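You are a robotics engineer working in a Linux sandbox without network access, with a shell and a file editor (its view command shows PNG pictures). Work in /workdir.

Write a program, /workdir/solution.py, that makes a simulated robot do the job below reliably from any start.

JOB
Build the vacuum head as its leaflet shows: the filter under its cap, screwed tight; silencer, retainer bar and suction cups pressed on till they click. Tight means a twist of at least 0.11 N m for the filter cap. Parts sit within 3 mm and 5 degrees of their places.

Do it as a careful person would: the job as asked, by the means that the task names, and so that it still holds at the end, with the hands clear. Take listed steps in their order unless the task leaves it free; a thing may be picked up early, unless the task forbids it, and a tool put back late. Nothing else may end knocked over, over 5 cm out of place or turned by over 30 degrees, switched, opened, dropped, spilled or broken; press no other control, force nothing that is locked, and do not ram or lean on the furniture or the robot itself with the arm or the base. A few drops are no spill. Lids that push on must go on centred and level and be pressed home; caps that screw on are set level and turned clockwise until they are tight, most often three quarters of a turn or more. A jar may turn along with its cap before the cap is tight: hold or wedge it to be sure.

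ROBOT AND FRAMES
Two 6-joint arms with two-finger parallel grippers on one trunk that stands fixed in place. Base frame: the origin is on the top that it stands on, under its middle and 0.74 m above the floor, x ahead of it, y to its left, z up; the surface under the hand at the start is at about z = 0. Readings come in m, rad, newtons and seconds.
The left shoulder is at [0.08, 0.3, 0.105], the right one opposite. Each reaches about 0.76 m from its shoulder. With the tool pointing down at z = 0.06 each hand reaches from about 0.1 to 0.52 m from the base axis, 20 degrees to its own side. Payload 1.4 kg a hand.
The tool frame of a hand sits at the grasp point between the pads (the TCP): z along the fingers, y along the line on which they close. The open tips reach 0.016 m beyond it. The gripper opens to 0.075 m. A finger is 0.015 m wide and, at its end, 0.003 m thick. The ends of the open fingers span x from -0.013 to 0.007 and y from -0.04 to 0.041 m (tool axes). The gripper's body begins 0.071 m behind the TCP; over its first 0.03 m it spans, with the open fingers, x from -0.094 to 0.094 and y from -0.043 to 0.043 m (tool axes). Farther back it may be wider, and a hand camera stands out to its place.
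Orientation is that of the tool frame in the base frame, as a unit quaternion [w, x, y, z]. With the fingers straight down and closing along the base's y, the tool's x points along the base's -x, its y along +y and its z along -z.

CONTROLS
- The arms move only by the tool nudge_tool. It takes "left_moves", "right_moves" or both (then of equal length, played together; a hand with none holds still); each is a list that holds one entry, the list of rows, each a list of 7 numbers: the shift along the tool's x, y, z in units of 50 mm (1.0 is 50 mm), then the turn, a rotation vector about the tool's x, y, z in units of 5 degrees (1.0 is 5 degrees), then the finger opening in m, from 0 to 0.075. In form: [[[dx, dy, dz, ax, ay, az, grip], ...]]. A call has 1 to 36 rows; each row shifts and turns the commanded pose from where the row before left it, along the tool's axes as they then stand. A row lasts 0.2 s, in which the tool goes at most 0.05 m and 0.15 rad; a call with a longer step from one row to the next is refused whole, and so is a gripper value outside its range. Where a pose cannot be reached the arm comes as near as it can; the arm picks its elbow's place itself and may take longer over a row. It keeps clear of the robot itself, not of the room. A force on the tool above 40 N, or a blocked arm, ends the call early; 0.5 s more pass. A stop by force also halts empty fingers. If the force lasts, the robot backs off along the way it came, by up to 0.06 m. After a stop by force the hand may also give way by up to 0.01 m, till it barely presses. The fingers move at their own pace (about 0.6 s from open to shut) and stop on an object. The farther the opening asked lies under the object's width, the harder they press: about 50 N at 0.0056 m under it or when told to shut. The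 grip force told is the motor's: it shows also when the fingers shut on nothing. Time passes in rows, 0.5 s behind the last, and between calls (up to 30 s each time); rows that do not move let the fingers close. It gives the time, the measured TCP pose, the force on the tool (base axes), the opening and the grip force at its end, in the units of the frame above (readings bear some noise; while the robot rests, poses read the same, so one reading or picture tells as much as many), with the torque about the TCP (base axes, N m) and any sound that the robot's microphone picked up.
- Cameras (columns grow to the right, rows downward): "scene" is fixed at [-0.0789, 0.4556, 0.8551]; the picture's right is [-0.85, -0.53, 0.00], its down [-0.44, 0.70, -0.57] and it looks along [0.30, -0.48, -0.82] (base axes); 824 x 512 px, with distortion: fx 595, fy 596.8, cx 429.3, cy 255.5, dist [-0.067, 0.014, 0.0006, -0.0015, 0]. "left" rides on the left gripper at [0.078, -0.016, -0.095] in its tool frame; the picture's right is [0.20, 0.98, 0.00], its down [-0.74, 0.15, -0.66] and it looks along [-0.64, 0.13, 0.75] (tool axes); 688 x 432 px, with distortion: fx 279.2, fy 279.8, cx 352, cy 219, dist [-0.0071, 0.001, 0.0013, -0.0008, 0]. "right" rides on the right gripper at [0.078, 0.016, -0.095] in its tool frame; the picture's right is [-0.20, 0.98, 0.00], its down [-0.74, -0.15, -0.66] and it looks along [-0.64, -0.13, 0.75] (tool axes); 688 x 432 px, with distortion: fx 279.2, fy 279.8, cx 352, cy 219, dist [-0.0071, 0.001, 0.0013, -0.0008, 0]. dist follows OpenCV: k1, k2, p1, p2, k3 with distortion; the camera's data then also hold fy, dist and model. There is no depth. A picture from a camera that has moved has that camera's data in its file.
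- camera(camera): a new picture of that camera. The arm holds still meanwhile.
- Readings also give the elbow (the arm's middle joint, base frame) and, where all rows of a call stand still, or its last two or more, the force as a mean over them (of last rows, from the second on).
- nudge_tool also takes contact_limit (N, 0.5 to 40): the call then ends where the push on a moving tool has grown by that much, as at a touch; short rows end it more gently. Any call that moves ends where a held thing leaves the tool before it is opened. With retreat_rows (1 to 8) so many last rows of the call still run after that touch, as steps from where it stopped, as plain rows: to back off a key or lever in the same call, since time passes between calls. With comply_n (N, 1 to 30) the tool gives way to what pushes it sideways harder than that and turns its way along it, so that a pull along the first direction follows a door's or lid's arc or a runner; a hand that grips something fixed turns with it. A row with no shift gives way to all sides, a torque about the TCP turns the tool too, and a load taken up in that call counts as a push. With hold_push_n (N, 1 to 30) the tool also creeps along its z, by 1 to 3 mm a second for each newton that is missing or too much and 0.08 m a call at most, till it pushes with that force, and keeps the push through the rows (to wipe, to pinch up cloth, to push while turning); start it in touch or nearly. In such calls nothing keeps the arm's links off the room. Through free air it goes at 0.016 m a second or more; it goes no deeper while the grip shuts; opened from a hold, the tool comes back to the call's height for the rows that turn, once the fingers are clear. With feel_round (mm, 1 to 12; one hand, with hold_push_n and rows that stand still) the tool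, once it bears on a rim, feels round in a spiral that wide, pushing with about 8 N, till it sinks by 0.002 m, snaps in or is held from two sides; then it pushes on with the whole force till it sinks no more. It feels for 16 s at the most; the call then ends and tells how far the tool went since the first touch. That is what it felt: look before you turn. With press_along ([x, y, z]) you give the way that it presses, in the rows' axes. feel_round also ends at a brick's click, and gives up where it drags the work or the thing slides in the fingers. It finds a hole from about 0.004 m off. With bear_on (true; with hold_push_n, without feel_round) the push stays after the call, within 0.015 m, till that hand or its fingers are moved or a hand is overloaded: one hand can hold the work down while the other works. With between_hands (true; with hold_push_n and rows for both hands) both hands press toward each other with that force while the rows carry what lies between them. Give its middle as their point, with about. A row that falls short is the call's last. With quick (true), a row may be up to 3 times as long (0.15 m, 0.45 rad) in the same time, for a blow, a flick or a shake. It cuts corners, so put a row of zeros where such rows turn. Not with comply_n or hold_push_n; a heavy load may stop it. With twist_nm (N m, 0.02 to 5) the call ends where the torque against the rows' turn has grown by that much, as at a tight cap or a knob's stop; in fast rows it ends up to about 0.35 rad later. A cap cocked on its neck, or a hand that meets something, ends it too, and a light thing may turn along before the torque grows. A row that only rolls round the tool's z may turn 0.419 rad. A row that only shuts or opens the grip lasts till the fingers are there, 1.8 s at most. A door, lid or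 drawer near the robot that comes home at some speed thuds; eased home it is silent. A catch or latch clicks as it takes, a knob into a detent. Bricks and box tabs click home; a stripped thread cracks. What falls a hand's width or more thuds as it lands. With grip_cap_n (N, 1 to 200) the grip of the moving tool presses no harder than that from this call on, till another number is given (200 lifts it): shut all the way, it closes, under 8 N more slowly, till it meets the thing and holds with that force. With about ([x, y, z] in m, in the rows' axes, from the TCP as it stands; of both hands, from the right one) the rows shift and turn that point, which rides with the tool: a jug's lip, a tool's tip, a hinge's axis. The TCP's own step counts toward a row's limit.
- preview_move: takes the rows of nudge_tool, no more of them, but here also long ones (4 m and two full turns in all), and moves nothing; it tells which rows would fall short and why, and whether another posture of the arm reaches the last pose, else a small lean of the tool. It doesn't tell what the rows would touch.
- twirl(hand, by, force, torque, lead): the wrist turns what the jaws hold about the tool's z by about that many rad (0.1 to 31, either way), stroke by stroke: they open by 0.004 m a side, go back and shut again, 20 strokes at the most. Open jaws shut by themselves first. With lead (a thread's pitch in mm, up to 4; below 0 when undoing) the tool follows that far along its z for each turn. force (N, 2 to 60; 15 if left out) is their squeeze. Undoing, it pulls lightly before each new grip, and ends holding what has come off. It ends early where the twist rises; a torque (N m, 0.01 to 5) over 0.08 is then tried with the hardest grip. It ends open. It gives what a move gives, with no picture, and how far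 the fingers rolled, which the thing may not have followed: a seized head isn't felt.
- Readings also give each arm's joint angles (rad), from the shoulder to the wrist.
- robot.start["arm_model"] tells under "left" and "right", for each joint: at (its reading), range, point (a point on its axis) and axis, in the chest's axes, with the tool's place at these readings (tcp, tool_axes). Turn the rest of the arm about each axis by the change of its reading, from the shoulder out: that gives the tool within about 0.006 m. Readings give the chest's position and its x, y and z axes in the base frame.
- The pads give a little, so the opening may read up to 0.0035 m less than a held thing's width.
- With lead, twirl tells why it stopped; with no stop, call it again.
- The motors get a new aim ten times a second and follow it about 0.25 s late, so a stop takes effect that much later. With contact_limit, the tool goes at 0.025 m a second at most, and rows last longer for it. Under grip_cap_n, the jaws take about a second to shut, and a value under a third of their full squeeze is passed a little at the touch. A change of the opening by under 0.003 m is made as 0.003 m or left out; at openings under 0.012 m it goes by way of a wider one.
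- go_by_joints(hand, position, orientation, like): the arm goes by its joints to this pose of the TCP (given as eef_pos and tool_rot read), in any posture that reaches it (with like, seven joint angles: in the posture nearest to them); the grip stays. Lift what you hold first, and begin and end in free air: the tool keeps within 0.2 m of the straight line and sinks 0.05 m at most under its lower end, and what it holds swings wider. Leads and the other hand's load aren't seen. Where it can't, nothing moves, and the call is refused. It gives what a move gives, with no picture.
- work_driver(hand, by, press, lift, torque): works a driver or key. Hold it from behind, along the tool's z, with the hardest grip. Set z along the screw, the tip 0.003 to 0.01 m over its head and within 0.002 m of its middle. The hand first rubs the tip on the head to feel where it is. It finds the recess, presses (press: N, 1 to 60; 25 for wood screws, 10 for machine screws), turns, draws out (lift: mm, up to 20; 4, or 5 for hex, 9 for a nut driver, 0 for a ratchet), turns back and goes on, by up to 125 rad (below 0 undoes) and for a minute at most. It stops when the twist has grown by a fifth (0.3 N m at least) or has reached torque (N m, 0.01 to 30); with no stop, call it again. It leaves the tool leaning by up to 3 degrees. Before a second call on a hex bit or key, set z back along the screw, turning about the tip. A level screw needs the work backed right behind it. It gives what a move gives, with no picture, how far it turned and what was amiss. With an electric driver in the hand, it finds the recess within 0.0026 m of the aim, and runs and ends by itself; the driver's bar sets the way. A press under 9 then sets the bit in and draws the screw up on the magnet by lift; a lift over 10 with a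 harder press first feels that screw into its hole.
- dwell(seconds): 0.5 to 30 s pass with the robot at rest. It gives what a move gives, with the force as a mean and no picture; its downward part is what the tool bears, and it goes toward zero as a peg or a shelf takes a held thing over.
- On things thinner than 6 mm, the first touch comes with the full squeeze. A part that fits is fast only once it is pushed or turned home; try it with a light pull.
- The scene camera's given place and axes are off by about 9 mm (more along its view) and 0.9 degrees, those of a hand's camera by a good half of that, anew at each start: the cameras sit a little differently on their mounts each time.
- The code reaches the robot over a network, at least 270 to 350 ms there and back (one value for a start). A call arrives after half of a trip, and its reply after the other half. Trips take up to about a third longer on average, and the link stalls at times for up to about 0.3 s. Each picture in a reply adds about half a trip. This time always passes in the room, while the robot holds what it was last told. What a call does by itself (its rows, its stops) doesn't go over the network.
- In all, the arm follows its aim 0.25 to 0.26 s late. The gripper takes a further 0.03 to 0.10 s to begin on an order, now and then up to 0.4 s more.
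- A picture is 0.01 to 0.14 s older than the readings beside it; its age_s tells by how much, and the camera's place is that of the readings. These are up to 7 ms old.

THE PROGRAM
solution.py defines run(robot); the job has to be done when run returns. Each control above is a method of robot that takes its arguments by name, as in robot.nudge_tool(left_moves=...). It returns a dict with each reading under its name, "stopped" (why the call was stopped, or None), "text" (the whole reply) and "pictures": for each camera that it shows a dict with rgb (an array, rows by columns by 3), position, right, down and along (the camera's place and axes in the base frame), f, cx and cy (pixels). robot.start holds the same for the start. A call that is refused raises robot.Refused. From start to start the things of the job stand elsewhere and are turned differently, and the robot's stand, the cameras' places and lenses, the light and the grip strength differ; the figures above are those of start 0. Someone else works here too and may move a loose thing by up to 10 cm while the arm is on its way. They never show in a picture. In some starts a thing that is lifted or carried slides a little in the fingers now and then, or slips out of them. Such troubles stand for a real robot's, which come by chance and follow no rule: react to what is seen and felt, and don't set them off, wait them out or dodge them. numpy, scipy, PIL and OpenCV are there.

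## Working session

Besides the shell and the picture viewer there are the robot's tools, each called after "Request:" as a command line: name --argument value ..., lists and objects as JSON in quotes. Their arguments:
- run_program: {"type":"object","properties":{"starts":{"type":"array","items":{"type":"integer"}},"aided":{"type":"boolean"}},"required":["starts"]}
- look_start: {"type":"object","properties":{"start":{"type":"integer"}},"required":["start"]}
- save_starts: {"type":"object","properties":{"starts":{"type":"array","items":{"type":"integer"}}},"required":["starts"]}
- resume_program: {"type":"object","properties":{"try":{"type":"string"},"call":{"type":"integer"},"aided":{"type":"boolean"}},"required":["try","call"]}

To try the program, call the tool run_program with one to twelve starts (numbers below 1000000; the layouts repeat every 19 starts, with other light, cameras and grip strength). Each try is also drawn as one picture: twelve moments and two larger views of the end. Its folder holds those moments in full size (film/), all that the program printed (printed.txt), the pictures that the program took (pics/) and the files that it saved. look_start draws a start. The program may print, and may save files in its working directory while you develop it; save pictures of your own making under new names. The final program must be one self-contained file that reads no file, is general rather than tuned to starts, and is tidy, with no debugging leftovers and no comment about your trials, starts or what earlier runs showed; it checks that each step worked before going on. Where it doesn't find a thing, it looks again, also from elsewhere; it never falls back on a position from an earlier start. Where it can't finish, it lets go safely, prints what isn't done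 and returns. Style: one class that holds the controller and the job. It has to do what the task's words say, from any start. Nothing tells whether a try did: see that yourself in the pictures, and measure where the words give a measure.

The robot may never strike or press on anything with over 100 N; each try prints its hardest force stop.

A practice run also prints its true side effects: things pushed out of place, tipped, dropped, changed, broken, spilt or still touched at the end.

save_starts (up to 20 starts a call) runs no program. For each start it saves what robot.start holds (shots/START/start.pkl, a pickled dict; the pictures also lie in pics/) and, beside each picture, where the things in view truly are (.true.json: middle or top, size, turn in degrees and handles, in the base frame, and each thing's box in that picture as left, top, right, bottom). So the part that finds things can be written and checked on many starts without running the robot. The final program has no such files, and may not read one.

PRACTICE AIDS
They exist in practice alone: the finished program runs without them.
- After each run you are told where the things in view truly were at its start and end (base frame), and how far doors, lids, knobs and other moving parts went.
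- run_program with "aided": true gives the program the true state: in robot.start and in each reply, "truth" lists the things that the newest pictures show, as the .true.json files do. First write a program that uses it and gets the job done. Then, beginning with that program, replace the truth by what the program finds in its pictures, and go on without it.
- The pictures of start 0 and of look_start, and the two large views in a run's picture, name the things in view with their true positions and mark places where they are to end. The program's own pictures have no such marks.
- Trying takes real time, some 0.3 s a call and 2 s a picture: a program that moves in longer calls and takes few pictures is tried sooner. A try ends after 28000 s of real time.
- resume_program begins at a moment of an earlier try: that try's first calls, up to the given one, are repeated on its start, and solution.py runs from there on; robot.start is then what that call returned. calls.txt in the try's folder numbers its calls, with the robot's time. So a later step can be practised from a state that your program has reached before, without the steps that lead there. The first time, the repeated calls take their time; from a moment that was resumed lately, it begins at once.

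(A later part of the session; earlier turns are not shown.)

Request:
run_program --starts '[266,267,268,269,270,271,272,273,274,275]'

```text
start 266: the program ran to its end; ended at 1616 s after 888 calls; force stops 0; side effects: none; picture: runs/041_start266/film.png
truly, at the start (base frame, m): vacuum head body middle [0.314, 0.008, 0.039], turned -6.0 degrees; cup stem middle [0.156, 0.168, 0.027], turned -162.0 degrees; cup stem middle [0.264, 0.373, 0.027], turned -146.0 degrees; cup stem middle [0.33, 0.185, 0.027], turned 172.0 degrees; cup stem middle [0.209, 0.141, 0.027], turned 53.0 degrees; air filter middle [0.166, -0.107, 0.017], turned 59.0 degrees; retainer bar middle [0.275, 0.26, 0.02], turned -90.0 degrees; suction cup middle [0.246, -0.334, 0.012], turned 97.0 degrees; suction cup middle [0.221, -0.22, 0.02], turned -141.0 degrees; suction cup middle [0.274, -0.203, 0.02], turned 91.0 degrees; filter cap middle [0.321, -0.252, 0.022], turned -3.0 degrees; silencer middle [0.354, -0.19, 0.01], turned -161.0 degrees; stem board middle [0.24, 0.26, 0.013], turned -90.0 degrees; box leaflet middle [0.571, -0.412, 0.133], turned -90.0 degrees; cup board middle [0.24, -0.22, 0.01], turned -90.0 degrees; backup pack leaflet middle [0.571, 0.452, 0.133], turned -90.0 degrees
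truly, at the end (base frame, m): vacuum head body middle [0.314, 0.008, 0.039], turned -6.0 degrees; cup stem middle [0.297, -0.022, 0.076], turned 108.0 degrees; retainer bar middle [0.311, -0.023, 0.075], turned -6.0 degrees; suction cup middle [0.325, -0.024, 0.107], turned 22.0 degrees; suction cup middle [0.353, -0.027, 0.107], turned -34.0 degrees; suction cup middle [0.27, -0.019, 0.107], turned 74.0 degrees; suction cup middle [0.297, -0.022, 0.107], turned 102.0 degrees; filter cap middle [0.282, 0.042, 0.086], turned 87.0 degrees; silencer middle [0.357, 0.034, 0.077], turned 39.0 degrees; yellow t-shirt middle [0.265, 0.519, 0.011], its own corners (two of the hem, then the upper outer ends) [[0.385, 0.543, 0.013], [0.383, 0.478, 0.009], [0.297, 0.449, 0.009], [0.298, 0.592, 0.011]], the middle of its top edge [0.39, 0.522, 0.008], 27% lying open; teal t-shirt middle [0.315, -0.481, 0.011], its own corners (two of the hem, then the upper outer ends) [[0.435, -0.457, 0.013], [0.433, -0.522, 0.009], [0.347, -0.551, 0.009], [0.348, -0.408, 0.011]], the middle of its top edge [0.44, -0.478, 0.008], 28% lying open; stem board middle [0.24, 0.26, 0.013], turned -90.0 degrees; cup board middle [0.24, -0.22, 0.01], turned -90.0 degrees; backup pack leaflet middle [0.571, 0.452, 0.133], turned -90.0 degrees; box leaflet middle [0.572, -0.412, 0.133], turned -90.0 degrees
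filter cap: it has shifted in the fingers
filter cap: it has shifted in the fingers
stem: the way is blocked
The vacuum head is built.

start 267: the program ran to its end; ended at 2168 s after 1274 calls; force stops 0; side effects: none; picture: runs/041_start267/film.png
truly, at the start (base frame, m): vacuum head body middle [0.33, 0.077, 0.039], turned 88.0 degrees; cup stem middle [0.291, 0.451, 0.008], turned -12.0 degrees; cup stem middle [0.411, 0.381, 0.008], turned 68.0 degrees; cup stem middle [0.376, 0.229, 0.027], turned -148.0 degrees; cup stem middle [0.284, 0.26, 0.035], turned -145.0 degrees; air filter middle [0.336, -0.07, 0.025], turned 27.0 degrees; retainer bar middle [0.325, 0.31, 0.02], turned -90.0 degrees; suction cup middle [0.306, -0.129, 0.02], turned -74.0 degrees; suction cup middle [0.298, -0.187, 0.02], turned -32.0 degrees; suction cup middle [0.382, -0.26, 0.012], turned -137.0 degrees; suction cup middle [0.276, -0.287, 0.012], turned -37.0 degrees; filter cap middle [0.351, -0.124, 0.025], turned -163.0 degrees; silencer middle [0.304, -0.028, 0.01], turned 45.0 degrees; stem board middle [0.29, 0.31, 0.013], turned -90.0 degrees; teal t-shirt middle [0.365, -0.431, 0.011], its own corners (two of the hem, then the upper outer ends) [[0.485, -0.407, 0.013], [0.483, -0.472, 0.009], [0.397, -0.501, 0.009], [0.398, -0.358, 0.011]], the middle of its top edge [0.49, -0.428, 0.008], 28% lying open; cup board middle [0.287, -0.169, 0.01], turned -90.0 degrees
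truly, at the end (base frame, m): vacuum head body middle [0.33, 0.077, 0.039], turned 88.0 degrees; cup stem middle [0.363, 0.118, 0.076], turned 103.0 degrees; cup stem middle [0.362, 0.09, 0.076], turned -122.0 degrees; cup stem middle [0.359, 0.034, 0.076], turned 105.0 degrees; cup stem middle [0.361, 0.062, 0.076], turned 138.0 degrees; retainer bar middle [0.361, 0.076, 0.075], turned -92.0 degrees; suction cup middle [0.359, 0.034, 0.107], turned 16.0 degrees; suction cup middle [0.361, 0.062, 0.107], turned -18.0 degrees; suction cup middle [0.363, 0.118, 0.107], turned 74.0 degrees; suction cup middle [0.362, 0.09, 0.107], turned -17.0 degrees; filter cap middle [0.298, 0.042, 0.086], turned 163.0 degrees; silencer middle [0.301, 0.118, 0.077], turned -90.0 degrees; stem board middle [0.29, 0.31, 0.013], turned -90.0 degrees; teal t-shirt middle [0.365, -0.431, 0.011], its own corners (two of the hem, then the upper outer ends) [[0.485, -0.407, 0.013], [0.483, -0.472, 0.009], [0.397, -0.501, 0.009], [0.398, -0.358, 0.011]], the middle of its top edge [0.49, -0.428, 0.008], 28% lying open; yellow t-shirt middle [0.315, 0.569, 0.011], its own corners (two of the hem, then the upper outer ends) [[0.435, 0.593, 0.013], [0.433, 0.528, 0.009], [0.347, 0.499, 0.009], [0.348, 0.642, 0.011]], the middle of its top edge [0.44, 0.572, 0.008], 27% lying open; cup board middle [0.287, -0.169, 0.01], turned -90.0 degrees
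filter cap: it is not tight
silencer: the way is blocked
suction cup: it is no longer there
The vacuum head is built.

start 268: the program ran to its end; ended at 1549 s after 832 calls; force stops 0; side effects: none; picture: runs/041_start268/film.png
truly, at the start (base frame, m): vacuum head body middle [0.344, 0.024, 0.039], turned 167.0 degrees; cup stem middle [0.26, 0.119, 0.008], turned -3.0 degrees; cup stem middle [0.2, 0.156, 0.027], turned 12.0 degrees; cup stem middle [0.307, 0.162, 0.035], turned 63.0 degrees; cup stem middle [0.344, 0.363, 0.027], turned 179.0 degrees; air filter middle [0.288, -0.142, 0.025], turned 60.0 degrees; retainer bar middle [0.335, 0.254, 0.02], turned -90.0 degrees; suction cup middle [0.372, -0.209, 0.012], turned -24.0 degrees; suction cup middle [0.226, -0.1, 0.012], turned -180.0 degrees; suction cup middle [0.386, -0.163, 0.012], turned -78.0 degrees; suction cup middle [0.267, -0.272, 0.02], turned 161.0 degrees; filter cap middle [0.27, -0.219, 0.025], turned -151.0 degrees; silencer middle [0.348, -0.269, 0.018], turned -143.0 degrees; stem board middle [0.3, 0.254, 0.013], turned -90.0 degrees; cup board middle [0.282, -0.225, 0.01], turned -85.0 degrees; teal t-shirt middle [0.365, -0.481, 0.011], its own corners (two of the hem, then the upper outer ends) [[0.485, -0.457, 0.013], [0.483, -0.522, 0.009], [0.397, -0.551, 0.009], [0.398, -0.408, 0.011]], the middle of its top edge [0.49, -0.478, 0.008], 28% lying open
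truly, at the end (base frame, m): vacuum head body middle [0.344, 0.024, 0.039], turned 167.0 degrees; cup stem middle [0.31, 0.064, 0.076], turned 32.0 degrees; cup stem middle [0.392, 0.045, 0.076], turned 14.0 degrees; cup stem middle [0.365, 0.051, 0.076], turned -39.0 degrees; retainer bar middle [0.351, 0.054, 0.075], turned 167.0 degrees; suction cup middle [0.338, 0.058, 0.107], turned -50.0 degrees; suction cup middle [0.392, 0.045, 0.107], turned 79.0 degrees; suction cup middle [0.31, 0.064, 0.107], turned -119.0 degrees; suction cup middle [0.365, 0.051, 0.107], turned 76.0 degrees; filter cap middle [0.372, -0.014, 0.086], turned -118.0 degrees; silencer middle [0.298, 0.003, 0.077], turned -178.0 degrees; yellow t-shirt middle [0.315, 0.519, 0.011], its own corners (two of the hem, then the upper outer ends) [[0.435, 0.543, 0.013], [0.433, 0.478, 0.009], [0.347, 0.449, 0.009], [0.348, 0.592, 0.011]], the middle of its top edge [0.44, 0.522, 0.008], 27% lying open; teal t-shirt middle [0.365, -0.481, 0.011], its own corners (two of the hem, then the upper outer ends) [[0.485, -0.457, 0.013], [0.483, -0.522, 0.009], [0.397, -0.551, 0.009], [0.398, -0.408, 0.011]], the middle of its top edge [0.49, -0.478, 0.008], 28% lying open; stem board middle [0.3, 0.254, 0.013], turned -90.0 degrees; cup board middle [0.282, -0.225, 0.01], turned -85.0 degrees; backup pack leaflet middle [0.621, 0.452, 0.133], turned -90.0 degrees
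stem: it slipped out of the fingers
The vacuum head is built.

start 269: the program ran to its end; ended at 1276 s after 697 calls; force stops 0; side effects: none; picture: runs/041_start269/film.png
truly, at the start (base frame, m): vacuum head body middle [0.263, 0.135, 0.039], turned 173.0 degrees; cup stem middle [0.328, 0.248, 0.027], turned 167.0 degrees; cup stem middle [0.309, 0.476, 0.027], turned 147.0 degrees; cup stem middle [0.337, 0.327, 0.008], turned 115.0 degrees; cup stem middle [0.242, 0.264, 0.035], turned -29.0 degrees; air filter middle [0.209, -0.156, 0.025], turned -80.0 degrees; retainer bar middle [0.25, 0.355, 0.02], turned -89.0 degrees; suction cup middle [0.271, -0.032, 0.02], turned 28.0 degrees; suction cup middle [0.271, -0.098, 0.02], turned -3.0 degrees; suction cup middle [0.301, -0.142, 0.02], turned 125.0 degrees; suction cup middle [0.149, -0.027, 0.012], turned -75.0 degrees; filter cap middle [0.354, -0.198, 0.017], turned 26.0 degrees; silencer middle [0.346, -0.086, 0.01], turned 20.0 degrees; teal t-shirt middle [0.315, -0.381, 0.011], its own corners (two of the hem, then the upper outer ends) [[0.435, -0.357, 0.013], [0.433, -0.422, 0.009], [0.347, -0.451, 0.009], [0.348, -0.308, 0.011]], the middle of its top edge [0.44, -0.378, 0.008], 28% lying open; box leaflet middle [0.571, -0.312, 0.133], turned -90.0 degrees; stem board middle [0.215, 0.355, 0.013], turned -89.0 degrees
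truly, at the end (base frame, m): vacuum head body middle [0.263, 0.135, 0.039], turned 173.0 degrees; cup stem middle [0.253, 0.168, 0.076], turned 53.0 degrees; cup stem middle [0.281, 0.164, 0.076], turned -12.0 degrees; cup stem middle [0.225, 0.171, 0.076], turned 173.0 degrees; cup stem middle [0.309, 0.162, 0.076], turned 8.0 degrees; retainer bar middle [0.267, 0.166, 0.075], turned 173.0 degrees; suction cup middle [0.309, 0.162, 0.107], turned 7.0 degrees; suction cup middle [0.281, 0.165, 0.107], turned 110.0 degrees; suction cup middle [0.225, 0.171, 0.107], turned -104.0 degrees; suction cup middle [0.253, 0.168, 0.107], turned 144.0 degrees; filter cap middle [0.295, 0.1, 0.086], turned 53.0 degrees; silencer middle [0.22, 0.109, 0.077], turned -37.0 degrees; stem board middle [0.215, 0.355, 0.013], turned -89.0 degrees; teal t-shirt middle [0.315, -0.381, 0.011], its own corners (two of the hem, then the upper outer ends) [[0.435, -0.357, 0.013], [0.433, -0.422, 0.009], [0.347, -0.451, 0.009], [0.348, -0.308, 0.011]], the middle of its top edge [0.44, -0.378, 0.008], 28% lying open; yellow t-shirt middle [0.265, 0.619, 0.011], its own corners (two of the hem, then the upper outer ends) [[0.385, 0.643, 0.013], [0.383, 0.578, 0.009], [0.297, 0.549, 0.009], [0.298, 0.692, 0.011]], the middle of its top edge [0.39, 0.622, 0.008], 27% lying open; cup board middle [0.24, -0.12, 0.01], turned -90.0 degrees
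silencer: the way is blocked
The vacuum head is built.

start 270: the program ran to its end; ended at 1317 s after 746 calls; force stops 0; side effects: none; picture: runs/041_start270/film.png
truly, at the start (base frame, m): vacuum head body middle [0.305, 0.037, 0.039], turned 135.0 degrees; cup stem middle [0.366, 0.278, 0.027], turned -96.0 degrees; cup stem middle [0.257, 0.298, 0.037], turned 90.0 degrees; cup stem middle [0.257, 0.25, 0.037], turned 90.0 degrees; cup stem middle [0.257, 0.202, 0.037], turned 90.0 degrees; air filter middle [0.356, -0.335, 0.017], turned -51.0 degrees; retainer bar middle [0.32, 0.274, 0.02], turned -90.0 degrees; suction cup middle [0.225, -0.102, 0.012], turned 32.0 degrees; suction cup middle [0.306, -0.334, 0.012], turned -98.0 degrees; suction cup middle [0.264, -0.309, 0.02], turned -92.0 degrees; filter cap middle [0.341, -0.197, 0.025], turned 160.0 degrees; silencer middle [0.305, -0.085, 0.01], turned -86.0 degrees; stem board middle [0.285, 0.274, 0.013], turned -90.0 degrees; cup board middle [0.29, -0.22, 0.01], turned -90.0 degrees; teal t-shirt middle [0.365, -0.481, 0.011], its own corners (two of the hem, then the upper outer ends) [[0.485, -0.457, 0.013], [0.483, -0.522, 0.009], [0.397, -0.551, 0.009], [0.398, -0.408, 0.011]], the middle of its top edge [0.49, -0.478, 0.008], 28% lying open; box leaflet middle [0.621, -0.412, 0.133], turned -90.0 degrees
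truly, at the end (base frame, m): vacuum head body middle [0.305, 0.037, 0.039], turned 135.0 degrees; cup stem middle [0.297, 0.088, 0.076], turned -94.0 degrees; cup stem middle [0.337, 0.049, 0.076], turned -18.0 degrees; cup stem middle [0.318, 0.069, 0.076], turned 29.0 degrees; cup stem middle [0.357, 0.029, 0.076], turned 11.0 degrees; retainer bar middle [0.327, 0.059, 0.075], turned -45.0 degrees; suction cup middle [0.318, 0.069, 0.107], turned 91.0 degrees; suction cup middle [0.337, 0.049, 0.107], turned 91.0 degrees; suction cup middle [0.297, 0.088, 0.107], turned 107.0 degrees; suction cup middle [0.357, 0.029, 0.107], turned -139.0 degrees; filter cap middle [0.309, -0.01, 0.086], turned 14.0 degrees; silencer middle [0.255, 0.043, 0.077], turned -59.0 degrees; yellow t-shirt middle [0.315, 0.519, 0.011], its own corners (two of the hem, then the upper outer ends) [[0.435, 0.543, 0.013], [0.433, 0.478, 0.009], [0.347, 0.449, 0.009], [0.348, 0.592, 0.011]], the middle of its top edge [0.44, 0.522, 0.008], 27% lying open; teal t-shirt middle [0.365, -0.481, 0.011], its own corners (two of the hem, then the upper outer ends) [[0.485, -0.457, 0.013], [0.483, -0.522, 0.009], [0.397, -0.551, 0.009], [0.398, -0.408, 0.011]], the middle of its top edge [0.49, -0.478, 0.008], 28% lying open; stem board middle [0.285, 0.274, 0.013], turned -90.0 degrees; cup board middle [0.29, -0.22, 0.01], turned -90.0 degrees
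The vacuum head is built.

start 271: the program ran to its end; ended at 1277 s after 693 calls; force stops 0; side effects: none; picture: runs/041_start271/film.png
truly, at the start (base frame, m): vacuum head body middle [0.314, 0.12, 0.039], turned -84.0 degrees; cup stem middle [0.329, 0.478, 0.027], turned 21.0 degrees; cup stem middle [0.216, 0.241, 0.027], turned 99.0 degrees; cup stem middle [0.326, 0.24, 0.027], turned 88.0 degrees; cup stem middle [0.323, 0.389, 0.025], turned 91.0 degrees; air filter middle [0.28, -0.031, 0.025], turned -116.0 degrees; retainer bar middle [0.345, 0.364, 0.02], turned -99.0 degrees; suction cup middle [0.337, -0.002, 0.012], turned -58.0 degrees; suction cup middle [0.207, -0.006, 0.012], turned 44.0 degrees; suction cup middle [0.38, -0.049, 0.012], turned 168.0 degrees; suction cup middle [0.279, -0.147, 0.02], turned 1.0 degrees; filter cap middle [0.353, -0.253, 0.016], turned -66.0 degrees; silencer middle [0.279, -0.275, 0.01], turned 84.0 degrees; teal t-shirt middle [0.365, -0.381, 0.011], its own corners (two of the hem, then the upper outer ends) [[0.485, -0.357, 0.013], [0.483, -0.422, 0.009], [0.397, -0.451, 0.009], [0.398, -0.308, 0.011]], the middle of its top edge [0.49, -0.378, 0.008], 28% lying open; stem board middle [0.309, 0.368, 0.013], turned -97.0 degrees; box leaflet middle [0.621, -0.312, 0.133], turned -90.0 degrees
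truly, at the end (base frame, m): vacuum head body middle [0.314, 0.12, 0.039], turned -84.0 degrees; cup stem middle [0.279, 0.158, 0.076], turned 40.0 degrees; cup stem middle [0.284, 0.103, 0.076], turned 17.0 degrees; cup stem middle [0.282, 0.13, 0.076], turned 6.0 degrees; cup stem middle [0.288, 0.075, 0.076], turned 24.0 degrees; retainer bar middle [0.283, 0.116, 0.075], turned 97.0 degrees; suction cup middle [0.288, 0.075, 0.107], turned -63.0 degrees; suction cup middle [0.282, 0.13, 0.107], turned 21.0 degrees; suction cup middle [0.279, 0.158, 0.107], turned 81.0 degrees; suction cup middle [0.284, 0.103, 0.107], turned -83.0 degrees; filter cap middle [0.341, 0.159, 0.086], turned -39.0 degrees; silencer middle [0.349, 0.083, 0.077], turned 36.0 degrees; stem board middle [0.309, 0.368, 0.013], turned -97.0 degrees; teal t-shirt middle [0.365, -0.381, 0.011], its own corners (two of the hem, then the upper outer ends) [[0.485, -0.357, 0.013], [0.483, -0.422, 0.009], [0.397, -0.451, 0.009], [0.398, -0.308, 0.011]], the middle of its top edge [0.49, -0.378, 0.008], 28% lying open; yellow t-shirt middle [0.315, 0.619, 0.011], its own corners (two of the hem, then the upper outer ends) [[0.435, 0.643, 0.013], [0.433, 0.578, 0.009], [0.347, 0.549, 0.009], [0.348, 0.692, 0.011]], the middle of its top edge [0.44, 0.622, 0.008], 27% lying open; cup board middle [0.29, -0.12, 0.01], turned -90.0 degrees
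The vacuum head is built.

start 272: the program ran to its end; ended at 1430 s after 755 calls; force stops 0; side effects: none; picture: runs/041_start272/film.png
truly, at the start (base frame, m): vacuum head body middle [0.266, 0.051, 0.039], turned -16.0 degrees; cup stem middle [0.326, 0.379, 0.027], turned 101.0 degrees; cup stem middle [0.283, 0.297, 0.035], turned 16.0 degrees; cup stem middle [0.371, 0.257, 0.027], turned 165.0 degrees; air filter middle [0.346, -0.159, 0.025], turned 90.0 degrees; retainer bar middle [0.325, 0.26, 0.02], turned -90.0 degrees; suction cup middle [0.287, -0.155, 0.02], turned -168.0 degrees; suction cup middle [0.231, -0.127, 0.02], turned -105.0 degrees; suction cup middle [0.359, -0.329, 0.012], turned -4.0 degrees; suction cup middle [0.38, -0.205, 0.012], turned 59.0 degrees; filter cap middle [0.26, -0.259, 0.024], turned 90.0 degrees; silencer middle [0.322, -0.081, 0.01], turned -38.0 degrees; stem board middle [0.29, 0.26, 0.013], turned -90.0 degrees; cup board middle [0.29, -0.22, 0.01], turned -90.0 degrees; teal t-shirt middle [0.365, -0.481, 0.011], its own corners (two of the hem, then the upper outer ends) [[0.485, -0.457, 0.013], [0.483, -0.522, 0.009], [0.397, -0.551, 0.009], [0.398, -0.408, 0.011]], the middle of its top edge [0.49, -0.478, 0.008], 28% lying open; box leaflet middle [0.621, -0.412, 0.133], turned -90.0 degrees
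truly, at the end (base frame, m): vacuum head body middle [0.265, 0.051, 0.039], turned -16.0 degrees; cup stem middle [0.297, 0.01, 0.076], turned -10.0 degrees; cup stem middle [0.27, 0.017, 0.076], turned -68.0 degrees; cup stem middle [0.217, 0.032, 0.076], turned 0.0 degrees; cup stem middle [0.243, 0.025, 0.076], turned 148.0 degrees; retainer bar middle [0.257, 0.021, 0.075], turned -16.0 degrees; suction cup middle [0.217, 0.032, 0.107], turned -127.0 degrees; suction cup middle [0.243, 0.025, 0.107], turned -122.0 degrees; suction cup middle [0.297, 0.01, 0.107], turned 73.0 degrees; suction cup middle [0.27, 0.017, 0.107], turned 43.0 degrees; filter cap middle [0.239, 0.09, 0.086], turned -105.0 degrees; silencer middle [0.312, 0.07, 0.077], turned -124.0 degrees; yellow t-shirt middle [0.315, 0.519, 0.011], its own corners (two of the hem, then the upper outer ends) [[0.435, 0.543, 0.013], [0.433, 0.478, 0.009], [0.347, 0.449, 0.009], [0.348, 0.592, 0.011]], the middle of its top edge [0.44, 0.522, 0.008], 27% lying open; teal t-shirt middle [0.365, -0.481, 0.011], its own corners (two of the hem, then the upper outer ends) [[0.485, -0.457, 0.013], [0.483, -0.522, 0.009], [0.397, -0.551, 0.009], [0.398, -0.408, 0.011]], the middle of its top edge [0.49, -0.478, 0.008], 28% lying open; stem board middle [0.29, 0.26, 0.013], turned -90.0 degrees; cup board middle [0.29, -0.22, 0.01], turned -90.0 degrees
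filter: it is no longer there
The vacuum head is built.

start 273: the program ran to its end; ended at 1567 s after 890 calls; force stops 0; side effects: none; picture: runs/041_start273/film.png
truly, at the start (base frame, m): vacuum head body middle [0.266, -0.074, 0.039], turned -96.0 degrees; cup stem middle [0.365, 0.104, 0.027], turned 26.0 degrees; cup stem middle [0.21, 0.056, 0.027], turned -76.0 degrees; cup stem middle [0.258, 0.272, 0.027], turned 112.0 degrees; cup stem middle [0.28, 0.173, 0.035], turned -50.0 degrees; air filter middle [0.256, -0.201, 0.017], turned 20.0 degrees; retainer bar middle [0.314, 0.167, 0.02], turned -86.0 degrees; suction cup middle [0.302, -0.199, 0.012], turned -56.0 degrees; suction cup middle [0.372, -0.41, 0.012], turned -94.0 degrees; suction cup middle [0.314, -0.328, 0.02], turned 8.0 degrees; suction cup middle [0.257, -0.28, 0.02], turned -39.0 degrees; filter cap middle [0.395, -0.331, 0.021], turned 10.0 degrees; silencer middle [0.347, -0.262, 0.018], turned -176.0 degrees; cup board middle [0.29, -0.32, 0.01], turned -90.0 degrees; yellow t-shirt middle [0.315, 0.419, 0.011], its own corners (two of the hem, then the upper outer ends) [[0.435, 0.443, 0.013], [0.433, 0.378, 0.009], [0.347, 0.349, 0.009], [0.348, 0.492, 0.011]], the middle of its top edge [0.44, 0.422, 0.008], 27% lying open; stem board middle [0.279, 0.165, 0.013], turned -86.0 degrees
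truly, at the end (base frame, m): vacuum head body middle [0.266, -0.074, 0.039], turned -96.0 degrees; cup stem middle [0.231, -0.112, 0.076], turned -54.0 degrees; cup stem middle [0.237, -0.057, 0.076], turned -142.0 degrees; cup stem middle [0.234, -0.085, 0.076], turned -65.0 degrees; cup stem middle [0.24, -0.029, 0.076], turned -156.0 degrees; retainer bar middle [0.235, -0.071, 0.075], turned -96.0 degrees; suction cup middle [0.237, -0.057, 0.107], turned -61.0 degrees; suction cup middle [0.234, -0.085, 0.107], turned -19.0 degrees; suction cup middle [0.24, -0.029, 0.107], turned 32.0 degrees; suction cup middle [0.231, -0.113, 0.107], turned 8.0 degrees; filter cap middle [0.301, -0.042, 0.086], turned 131.0 degrees; silencer middle [0.293, -0.117, 0.077], turned 144.0 degrees; yellow t-shirt middle [0.315, 0.419, 0.011], its own corners (two of the hem, then the upper outer ends) [[0.435, 0.443, 0.013], [0.433, 0.378, 0.009], [0.347, 0.349, 0.009], [0.348, 0.492, 0.011]], the middle of its top edge [0.44, 0.422, 0.008], 27% lying open; cup board middle [0.29, -0.32, 0.01], turned -90.0 degrees; teal t-shirt middle [0.365, -0.581, 0.011], its own corners (two of the hem, then the upper outer ends) [[0.485, -0.557, 0.013], [0.483, -0.622, 0.009], [0.397, -0.651, 0.009], [0.398, -0.508, 0.011]], the middle of its top edge [0.49, -0.578, 0.008], 28% lying open; stem board middle [0.279, 0.165, 0.013], turned -86.0 degrees
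filter cap: it has slid in the fingers
suction cup: it is no longer there
The vacuum head is built.

start 274: the program ran to its end; ended at 1733 s after 936 calls; force stops 0; side effects: none; picture: runs/041_start274/film.png
truly, at the start (base frame, m): vacuum head body middle [0.373, 0.018, 0.039], turned -71.0 degrees; cup stem middle [0.382, 0.366, 0.027], turned 13.0 degrees; cup stem middle [0.347, 0.169, 0.027], turned 148.0 degrees; cup stem middle [0.368, 0.214, 0.027], turned -77.0 degrees; cup stem middle [0.283, 0.183, 0.035], turned -12.0 degrees; air filter middle [0.283, -0.087, 0.009], turned 180.0 degrees; retainer bar middle [0.336, 0.264, 0.02], turned -110.0 degrees; suction cup middle [0.263, -0.28, 0.02], turned 17.0 degrees; suction cup middle [0.335, -0.337, 0.012], turned -3.0 degrees; suction cup middle [0.262, -0.244, 0.02], turned 90.0 degrees; suction cup middle [0.286, -0.337, 0.012], turned -179.0 degrees; filter cap middle [0.391, -0.232, 0.021], turned -14.0 degrees; silencer middle [0.386, -0.201, 0.01], turned 124.0 degrees; stem board middle [0.303, 0.276, 0.013], turned -110.0 degrees; cup board middle [0.29, -0.22, 0.01], turned -90.0 degrees; teal t-shirt middle [0.365, -0.481, 0.011], its own corners (two of the hem, then the upper outer ends) [[0.485, -0.457, 0.013], [0.483, -0.522, 0.009], [0.397, -0.551, 0.009], [0.398, -0.408, 0.011]], the middle of its top edge [0.49, -0.478, 0.008], 28% lying open
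truly, at the end (base frame, m): vacuum head body middle [0.373, 0.018, 0.039], turned -71.0 degrees; cup stem middle [0.357, -0.032, 0.076], turned -57.0 degrees; cup stem middle [0.339, 0.021, 0.076], turned 75.0 degrees; cup stem middle [0.348, -0.005, 0.076], turned -150.0 degrees; cup stem middle [0.33, 0.048, 0.076], turned 171.0 degrees; retainer bar middle [0.343, 0.008, 0.075], turned 109.0 degrees; suction cup middle [0.33, 0.048, 0.107], turned 4.0 degrees; suction cup middle [0.348, -0.005, 0.107], turned 1.0 degrees; suction cup middle [0.339, 0.021, 0.107], turned 48.0 degrees; suction cup middle [0.357, -0.032, 0.107], turned -146.0 degrees; filter cap middle [0.391, 0.062, 0.086], turned 154.0 degrees; silencer middle [0.415, -0.01, 0.077], turned 4.0 degrees; yellow t-shirt middle [0.315, 0.519, 0.011], its own corners (two of the hem, then the upper outer ends) [[0.435, 0.543, 0.013], [0.433, 0.478, 0.009], [0.347, 0.449, 0.009], [0.348, 0.592, 0.011]], the middle of its top edge [0.44, 0.522, 0.008], 27% lying open; teal t-shirt middle [0.365, -0.481, 0.011], its own corners (two of the hem, then the upper outer ends) [[0.485, -0.457, 0.013], [0.483, -0.522, 0.009], [0.397, -0.551, 0.009], [0.398, -0.408, 0.011]], the middle of its top edge [0.49, -0.478, 0.008], 28% lying open; stem board middle [0.303, 0.276, 0.013], turned -110.0 degrees; cup board middle [0.29, -0.22, 0.01], turned -90.0 degrees
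silencer: it is no longer there
silencer: it has slid in the fingers
silencer: the other hand did not get hold of it
silencer: the other hand did not get hold of it
The vacuum head is built.

start 275: the program ran to its end; ended at 1509 s after 841 calls; force stops 0; side effects: none; picture: runs/041_start275/film.png
truly, at the start (base frame, m): vacuum head body middle [0.353, 0.009, 0.039], turned 172.0 degrees; cup stem middle [0.354, 0.282, 0.027], turned -141.0 degrees; cup stem middle [0.357, 0.236, 0.027], turned -68.0 degrees; cup stem middle [0.335, 0.353, 0.035], turned 25.0 degrees; air filter middle [0.371, -0.107, 0.017], turned 161.0 degrees; retainer bar middle [0.314, 0.254, 0.02], turned -88.0 degrees; suction cup middle [0.293, -0.192, 0.02], turned 113.0 degrees; suction cup middle [0.31, -0.094, 0.01], turned -111.0 degrees; suction cup middle [0.259, -0.341, 0.012], turned 77.0 degrees; suction cup middle [0.403, -0.151, 0.012], turned 119.0 degrees; filter cap middle [0.387, -0.25, 0.016], turned -80.0 degrees; silencer middle [0.339, -0.336, 0.01], turned -95.0 degrees; stem board middle [0.279, 0.252, 0.013], turned -88.0 degrees; cup board middle [0.29, -0.22, 0.01], turned -90.0 degrees; teal t-shirt middle [0.365, -0.481, 0.011], its own corners (two of the hem, then the upper outer ends) [[0.485, -0.457, 0.013], [0.483, -0.522, 0.009], [0.397, -0.551, 0.009], [0.398, -0.408, 0.011]], the middle of its top edge [0.49, -0.478, 0.008], 28% lying open; box leaflet middle [0.621, -0.412, 0.133], turned -90.0 degrees
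truly, at the end (base frame, m): vacuum head body middle [0.353, 0.009, 0.039], turned 172.0 degrees; cup stem middle [0.316, 0.046, 0.076], turned -136.0 degrees; retainer bar middle [0.358, 0.04, 0.075], turned -8.0 degrees; suction cup middle [0.372, 0.038, 0.107], turned 105.0 degrees; suction cup middle [0.344, 0.042, 0.107], turned -27.0 degrees; suction cup middle [0.4, 0.034, 0.107], turned 11.0 degrees; suction cup middle [0.316, 0.046, 0.107], turned 16.0 degrees; filter cap middle [0.385, -0.027, 0.086], turned -100.0 degrees; silencer middle [0.309, -0.016, 0.077], turned 3.0 degrees; yellow t-shirt middle [0.315, 0.519, 0.011], its own corners (two of the hem, then the upper outer ends) [[0.435, 0.543, 0.013], [0.433, 0.478, 0.009], [0.347, 0.449, 0.009], [0.348, 0.592, 0.011]], the middle of its top edge [0.44, 0.522, 0.008], 27% lying open; teal t-shirt middle [0.365, -0.481, 0.011], its own corners (two of the hem, then the upper outer ends) [[0.485, -0.457, 0.013], [0.483, -0.522, 0.009], [0.397, -0.551, 0.009], [0.398, -0.408, 0.011]], the middle of its top edge [0.49, -0.478, 0.008], 28% lying open; stem board middle [0.279, 0.252, 0.013], turned -88.0 degrees; cup board middle [0.29, -0.22, 0.01], turned -90.0 degrees; box leaflet middle [0.621, -0.412, 0.133], turned -90.0 degrees; backup pack leaflet middle [0.621, 0.452, 0.133], turned -90.0 degrees
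suction cup: it does not show in the fingers
suction cup: it is no longer there
The vacuum head is built.
```

View /workdir/runs/041_start267/film.png

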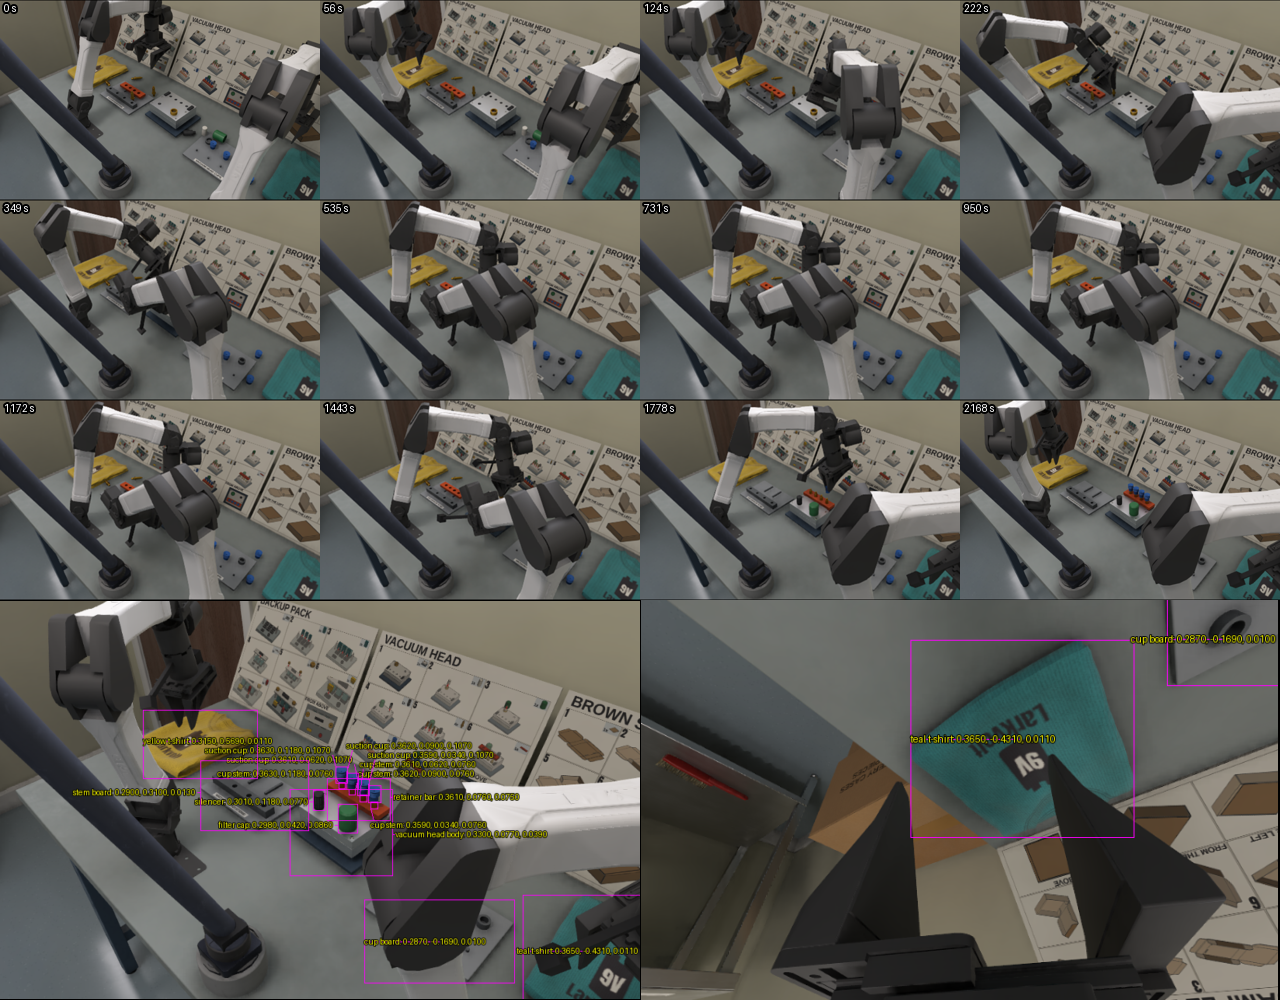

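```bash
cd /workdir; ls runs/041_start267 runs/041_start267/film; head -5 runs/041_start267/calls.txt | cut -c1-250; grep -n "twist_nm" runs/041_start267/calls.txt | cut -c1-60 | head -50
```

```text
runs/041_start267:
calls.txt
film
film.png
pics
printed.txt
solution.py

runs/041_start267/film:
00_0s.png
01_56s.png
02_124s.png
03_222s.png
04_349s.png
05_535s.png
06_731s.png
07_950s.png
08_1172s.png
09_1443s.png
10_1778s.png
11_2168s.png
1 1.5 s nudge_tool
2 3.2 s nudge_tool
3 4.4 s nudge_tool
4 4.8 s preview_move
5 6.8 s nudge_tool
```

```bash
cd /workdir && awk '{d=$2-p; p=$2; if ($2>400 && $2<1200) printf "%s:%s%.1f ", $1, substr($4,1,1), d}' runs/041_start267/calls.txt | fold -w 200; cat runs/041_start267/printed.txt; ls runs/041_start267/pics | wc -l
```

```text
234:c0.5 235:n2.7 236:c0.3 237:c0.5 238:n2.7 239:c0.4 240:c0.5 241:n2.7 242:c0.4 243:c0.5 244:n2.7 245:c0.3 246:c0.5 247:n2.7 248:c0.4 249:c0.4 250:n1.9 251:n1.7 252:n1.6 253:n1.7 254:n1.6 255:n1.7 25
6:n1.6 257:n1.6 258:n1.7 259:n1.7 260:n1.6 261:n1.7 262:n1.2 263:n1.6 264:c0.3 265:c0.6 266:n5.2 267:p1.0 268:n6.0 269:c0.4 270:n2.6 271:n2.1 272:n3.3 273:n1.5 274:n2.6 275:n1.3 276:n2.2 277:n1.5 278:
n1.5 279:n1.4 280:n1.5 281:n1.4 282:n1.5 283:n1.4 284:n1.4 285:n1.5 286:n1.5 287:n2.0 288:n1.4 289:n1.5 290:n1.5 291:n1.4 292:n1.5 293:n1.4 294:n1.4 295:n1.5 296:n1.4 297:n1.6 298:n1.5 299:n1.5 300:n1
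.5 301:n1.4 302:n1.4 303:n2.0 304:n1.4 305:n1.4 306:n1.7 307:n1.2 308:n1.9 309:n3.3 310:n1.5 311:n2.6 312:n1.3 313:n1.8 314:n1.4 315:n1.5 316:n1.4 317:n1.5 318:n1.4 319:n1.5 320:n1.4 321:n1.5 322:n1.4
 323:n1.5 324:n1.5 325:n1.4 326:n1.4 327:n1.5 328:n1.4 329:n1.4 330:n1.5 331:n1.4 332:n1.5 333:n1.4 334:n1.4 335:n1.5 336:n1.4 337:n1.5 338:n1.5 339:n1.4 340:n1.4 341:n1.6 342:n1.5 343:n1.6 344:n1.2 3
45:n1.9 346:n3.4 347:n1.5 348:n2.7 349:n1.2 350:n2.1 351:n1.4 352:n1.4 353:n1.5 354:n1.4 355:n1.4 356:n1.5 357:n1.4 358:n1.5 359:n1.4 360:n1.5 361:n1.4 362:n1.5 363:n1.4 364:n1.5 365:n1.4 366:n1.4 367
:n1.5 368:n1.5 369:n1.4 370:n1.5 371:n1.4 372:n1.4 373:n1.5 374:n1.4 375:n1.4 376:n1.5 377:n1.4 378:n1.4 379:n1.5 380:n1.8 381:n1.2 382:n1.9 383:n3.3 384:n1.5 385:n2.6 386:n1.3 387:n1.9 388:n1.4 389:n
1.5 390:n1.4 391:n1.4 392:n1.5 393:n1.5 394:n1.4 395:n1.5 396:n1.5 397:n1.4 398:n1.5 399:n1.5 400:n1.4 401:n1.4 402:n1.6 403:n1.4 404:n1.5 405:n1.4 406:n1.5 407:n1.4 408:n1.6 409:n1.5 410:n1.4 411:n1.
4 412:n1.4 413:n1.5 414:n1.4 415:n1.5 416:n1.5 417:n1.6 418:n1.2 419:n1.9 420:n3.4 421:n1.4 422:n2.9 423:n1.2 424:n2.1 425:n1.4 426:n1.4 427:n1.5 428:n1.4 429:n1.5 430:n1.5 431:n1.4 432:n1.4 433:n1.5 
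434:n1.4 435:n1.5 436:n1.4 437:n1.7 438:n1.4 439:n1.4 440:n1.5 441:n1.4 442:n1.5 443:n1.4 444:n1.4 445:n1.5 446:n1.4 447:n1.4 448:n1.5 449:n1.4 450:n1.5 451:n1.5 452:n1.4 453:n1.4 454:n1.6 455:n1.2 45
6:n2.1 457:n3.4 458:n1.5 459:n2.8 460:n1.2 461:n1.9 462:n1.4 463:n1.4 464:n1.5 465:n1.4 466:n1.5 467:n1.4 468:n1.5 469:n1.4 470:n1.4 471:n1.5 472:n1.4 473:n1.5 474:n1.4 475:n1.4 476:n1.5 477:n1.5 478:
n1.5 479:n1.4 480:n1.4 481:n1.5 482:n1.5 483:n1.4 484:n1.5 485:n1.4 486:n1.4 487:n1.5 488:n1.4 489:n1.5 490:n1.5 491:n1.6 492:n1.4 493:n1.8 494:n3.4 495:n1.5 496:n2.8 497:n1.2 498:n2.0 499:n1.5 500:n1
.5 501:n1.4 502:n1.5 503:n1.4 504:n1.5 505:n1.4 506:n1.4 507:n1.4 508:n1.5 509:n1.4 510:n1.4 511:n1.5 512:n1.4 513:n1.5 514:n1.4 515:n1.4 516:n1.5 517:n1.4 518:n1.4 519:n1.5 520:n1.4 521:n1.5 522:n1.4
 523:n1.5 524:n1.4 525:n1.4 526:n1.5 527:n1.4 528:n1.6 529:n1.4 530:n1.8 531:n3.5 532:n1.5 533:n2.9 534:n1.3 535:n1.9 536:n1.4 537:n1.5 538:n1.4 539:n1.5 540:n1.4 541:n1.5 542:n1.4 543:n1.4 544:n1.4 5
45:n1.5 546:n1.4 547:n1.6 548:n1.4 549:n1.4 550:n1.5 551:n1.4 552:n1.6 553:n1.5 554:n1.4 555:n1.4 556:n1.5 557:n1.5 558:n1.4 559:n1.5 560:n1.4 561:n1.5 562:n1.4 563:n1.4 564:n1.5 565:n1.6 566:n1.3 567
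:n1.9 568:n3.5 569:n1.4 570:n2.8 571:n1.3 572:n1.8 573:n1.4 574:n1.5 575:n1.4 576:n1.5 577:n1.4 578:n1.4 579:n1.5 580:n1.4 581:n1.5 582:n1.4 583:n1.5 584:n1.4 585:n1.4 586:n1.5 587:n1.4 588:n1.5 589:n
1.4 590:n1.5 591:n1.5 592:n1.4 593:n1.5 594:n1.5 595:n1.4 596:n1.5 597:n1.4 598:n1.5 599:n1.4 600:n1.5 601:n1.6 602:n1.7 603:n1.2 604:n1.9 605:n3.8 606:n1.4 607:n3.1 608:n1.3 609:n1.9 610:n1.4 611:n1.
4 612:n1.5 613:n1.4 614:n1.4 615:n1.4 616:n1.5 617:n1.4 618:n1.5 619:n1.4 620:n1.5 621:n1.4 622:n1.4 623:n1.5 624:n1.5 625:n1.5 626:n1.5 627:n1.4 628:n1.4 629:n1.5 630:n1.4 631:n1.5 632:n1.4 633:n1.5 
634:n1.4 635:n1.5 636:n1.4 637:n1.4 638:n1.5 639:n1.6 640:n1.3 641:n1.8 642:c0.3 643:c0.4 644:n3.0 645:p0.4 646:n2.1 647:c0.3 648:n2.6 649:n2.1 650:n4.3 651:n1.5 652:n3.4 653:n1.2 654:n2.1 655:n1.4 65
6:n1.5 657:n1.5 658:n1.4 659:n2.0 660:n1.4 661:n1.4 662:n1.5 663:n1.4 664:n1.4 665:n1.5 666:n1.9 667:n1.5 668:n1.4 669:n2.0 670:n1.9 671:n2.0 672:n1.9 673:n1.5 674:n1.9 675:n1.5 676:n1.4 677:n1.5 678:
n1.4 679:n1.5 680:n1.4 681:n1.4 682:n2.0 683:n1.2 684:n1.6 685:n1.3 686:n1.9 687:n8.4 688:n2.0 689:n1.4 690:n7.0 691:n1.3 692:n1.8 693:n1.4 694:n1.5 695:n1.5 696:n1.4 697:n1.4 698:n1.5 699:n1.4 700:n1
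.4 701:n1.5 702:n1.4 703:n1.5 704:n1.4 705:n1.6 706:n1.4 707:n1.5 708:n1.5 709:n1.5 710:n1.4 711:n1.5 712:n1.4 713:n1.5 714:n1.4 715:n1.5 716:n1.5 717:n1.4 718:n1.5 719:n1.4 720:n1.4 721:n1.5 722:n1.7
 723:n1.2 724:n2.0 725:n1.6 726:n1.5 727:n1.5 728:n1.2 729:n1.8 730:n1.5 731:n1.4 732:n1.5 733:n1.5 734:n1.4 735:n1.4 736:n1.6 filter cap: it is not tight
silencer: the way is blocked
suction cup: it is no longer there
The vacuum head is built.
444
```

```bash
cd /workdir && for d in runs/03[4569]_start*; do echo -n "${d#runs/}:$(grep -c ' tighten ' $d/out.txt)/$(grep -c ' screw_on ' $d/out.txt) "; done; echo; cat > t79.py <<'EOF'
"""runs of short nudges (tighten) in calls.txt"""
import sys,glob
for d in sorted(glob.glob('runs/%s_*'%sys.argv[1])):
    L=[l.split() for l in open(d+'/calls.txt')]; t=[float(l[1]) for l in L]; out=[]; n=0
    for i in range(1,len(L)):
        if L[i][3]=='nudge_tool': n+=1
        else:
            if n>22: out.append((i-n,n))
            n=0
    print(d,out)
EOF
python3 t79.py 041; grep -A45 ' screw_on ' runs/039_start265/out.txt | cut -c1-150
```

```text
034_start192:1/1 034_start196:1/1 034_start198:2/1 034_start199:1/1 034_start200:1/1 034_start201:1/1 034_start202:1/1 034_start203:1/1 034_start206:1/1 034_start207:2/1 035_start209:1/1 035_start210:1/1 035_start212:1/1 035_start213:1/1 035_start214:1/1 035_start216:1/1 035_start220:1/1 035_start223:1/1 035_start224:1/1 035_start227:1/1 036_start230:1/1 036_start234:1/1 036_start236:1/1 036_start237:1/1 036_start238:1/1 036_start239:1/1 036_start240:1/1 036_start241:1/1 036_start244:1/1 036_start246:1/1 039_start247:1/1 039_start248:2/1 039_start250:1/1 039_start252:1/1 039_start254:1/1 039_start256:1/1 039_start258:1/1 039_start260:1/1 039_start262:1/1 039_start265:1/1 
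runs/041_start266 [(431, 50)]
runs/041_start267 [(269, 372), (647, 108)]
runs/041_start268 [(259, 62)]
runs/041_start269 [(194, 65)]
runs/041_start270 [(231, 64)]
runs/041_start271 [(215, 48)]
runs/041_start272 [(272, 63)]
runs/041_start273 [(313, 67)]
runs/041_start274 [(218, 49)]
runs/041_start275 [(203, 59)]
  #288 t494 cpu74 screw_on filter cap
    #290 lag [-0.3 -0.9 -0.5] z 169.5 F [-0.2 -0.7  0. ] Tz -0.02 w 0.0745
    #291 lag [ 0.8 -2.2  0.2] z 131.8 F [-0.2  0.2 -0.4] Tz 0.04 w 0.045
    #293 lag [ 0.3 -1.6 -0.9] z 140.1 F [-0.5 -1.  -0.2] Tz 0.04 w 0.045
    #295 lag [ 0.9 -0.2  1.2] z 102.7 F [ 0.1 -0.2  0.7] Tz -0.03 w 0.045
    #296 lag [ 0.8 -0.3  0.8] z 102.2 F [-0.8  0.7  0. ] Tz 0.01 w 0.0325
    #298 lag [-1.1 -1.5  0. ] z 101.5 F [ 0.2 -2.   0.4] Tz 0.02 w 0.0325
    #299 lag [-0.9 -2.   1. ] z 102.5 F [-0.4  0.2 -0.3] Tz 0.0 w 0.0455
    #300 lag [ 0.9 -0.7  0.4] z 101.3 F [0.1 0.3 0.1] Tz 0.0 w 0.0455
    #301 lag [ 0.9 -0.7  0.4] z 101.3 F [ 0.4 -0.2 -0.1] Tz -0.01 w 0.0455
    #302 lag [0.2 0.2 0.3] z 101.2 F [ 0.3 -0.1  0.5] Tz -0.04 w 0.033
    #304 lag [-2.3 -2.1 -0.3] z 100.7 F [ 0.6 -2.9  0.6] Tz 0.01 w 0.033
    #305 lag [-1.4 -0.9 -0.2] z 100.7 F [-0.  -0.3 -0.4] Tz 0.01 w 0.045
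    #306 lag [ 0.6 -0.2  0.6] z 101.0 F [ 0.5 -0.9  0.2] Tz -0.02 w 0.045
    #307 lag [0.  0.8 0.1] z 100.4 F [1.4 0.1 0.6] Tz -0.01 w 0.045
    #308 lag [-0.1  0.1  0. ] z 100.4 F [ 0.   0.2 -0.1] Tz 0.02 w 0.0333
    #310 lag [-2.3 -2.3 -0.7] z 99.7 F [ 0.  -0.2  0. ] Tz -0.05 w 0.033
    #311 lag [-1.4 -1.  -0.1] z 100.3 F [-0.  -0.2 -0.3] Tz 0.02 w 0.045
    #312 lag [-0.7  0.7  1.1] z 100.9 F [-1.   1.1 -0.2] Tz -0.02 w 0.045
    #313 lag [-0.7  0.6  1.2] z 101.0 F [0.  0.3 0.2] Tz 0.0 w 0.045
    #314 lag [-0.3 -0.3  1.1] z 100.9 F [ 0.3  0.6 -0. ] Tz 0.0 w 0.0325
    #316 lag [-1.3 -1.7  0.3] z 100.1 F [-0.8  0.1 -0.1] Tz 0.04 w 0.0325
    #317 lag [-1.  -1.3  0.4] z 100.2 F [-0.1 -0.3  0.2] Tz 0.02 w 0.0455
    #318 lag [ 0.4 -0.  -0.7] z 98.6 F [-0.7 -1.2 -0.2] Tz 0.0 w 0.0455
    #319 lag [0.7 0.1 0.1] z 99.3 F [ 0.2 -0.2 -1. ] Tz -0.01 w 0.0455
    #320 lag [-0.   0.2 -0.2] z 99.0 F [ 0.3 -0.2 -0. ] Tz 0.0 w 0.033
    #322 lag [-2.4 -2.3 -0.6] z 98.7 F [ 0.8 -2.9  1.6] Tz 0.04 w 0.033
    #323 lag [-2.2 -1.6 -0.4] z 98.8 F [-0.1  0.2 -0.3] Tz -0.02 w 0.045
    #324 lag [ 0.3 -0.1 -0.2] z 98.5 F [ 0.2 -0.1  0.2] Tz -0.08 w 0.045
    #325 lag [ 0.  -1.4  1.1] z 99.8 F [ 1.2 -0.3  0.8] Tz -0.02 w 0.045
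    #326 lag [-0.2 -0.6  0.5] z 99.2 F [-0.1  0.3  0.2] Tz -0.02 w 0.033
    #327 !! [] stopped in row 16 (left hand): the torque grew by the amount asked; the commanded pose is now the measured one
    #327 lag [0. 0. 0.] z 99.2 F [1.7 0.  1.5] Tz -0.19 w 0.033
    #328 lag [-0.   0.2 -0.4] z 98.8 F [ 0.4 -0.8  0.5] Tz -0.04 w 0.045
    #329 lag [-0.5 -0.5 -0.4] z 98.1 F [ 0.5 -0.6  0.5] Tz 0.0 w 0.045
    #330 lag [-0.2  0.7  0.3] z 98.8 F [ 0.3 -0.5  0.1] Tz 0.04 w 0.045
    #331 lag [0.2 0.2 0.5] z 99.0 F [ 0.6 -1.   0.6] Tz 0.02 w 0.0328
    #331 t631 cpu75 tighten left A(41, 4, 4)
      #332 lag [0.2 0.4 0.6] z 99.1 F [ 0.8 -1.5  0.5] Tz 0.15 w 0.0328
      #333 lag [0.3 0.3 0.4] z 98.9 F [-0.7  0.5  0. ] Tz 0.19 w 0.0328
      #334 lag [-0.1  0.1  0.4] z 98.9 F [-0.7  0.8 -0.1] Tz 0.19 w 0.0328
      #335 lag [0.6 0.3 0.5] z 98.9 F [-1.2  1.  -0.1] Tz 0.18 w 0.0328
      #336 lag [0.1 0.2 0.5] z 99.0 F [-0.8  1.  -0.1] Tz 0.16 w 0.0328
      #337 lag [1.  0.3 0.3] z 98.8 F [-1.4  1.   0.3] Tz 0.17 w 0.0328
      #338 lag [0.8 0.3 0.3] z 98.8 F [-0.6 -0.1  0.1] Tz 0.16 w 0.0328
      #339 lag [0.4 0.2 0.4] z 98.8 F [-0.7  0.8 -0. ] Tz 0.2 w 0.0328
```

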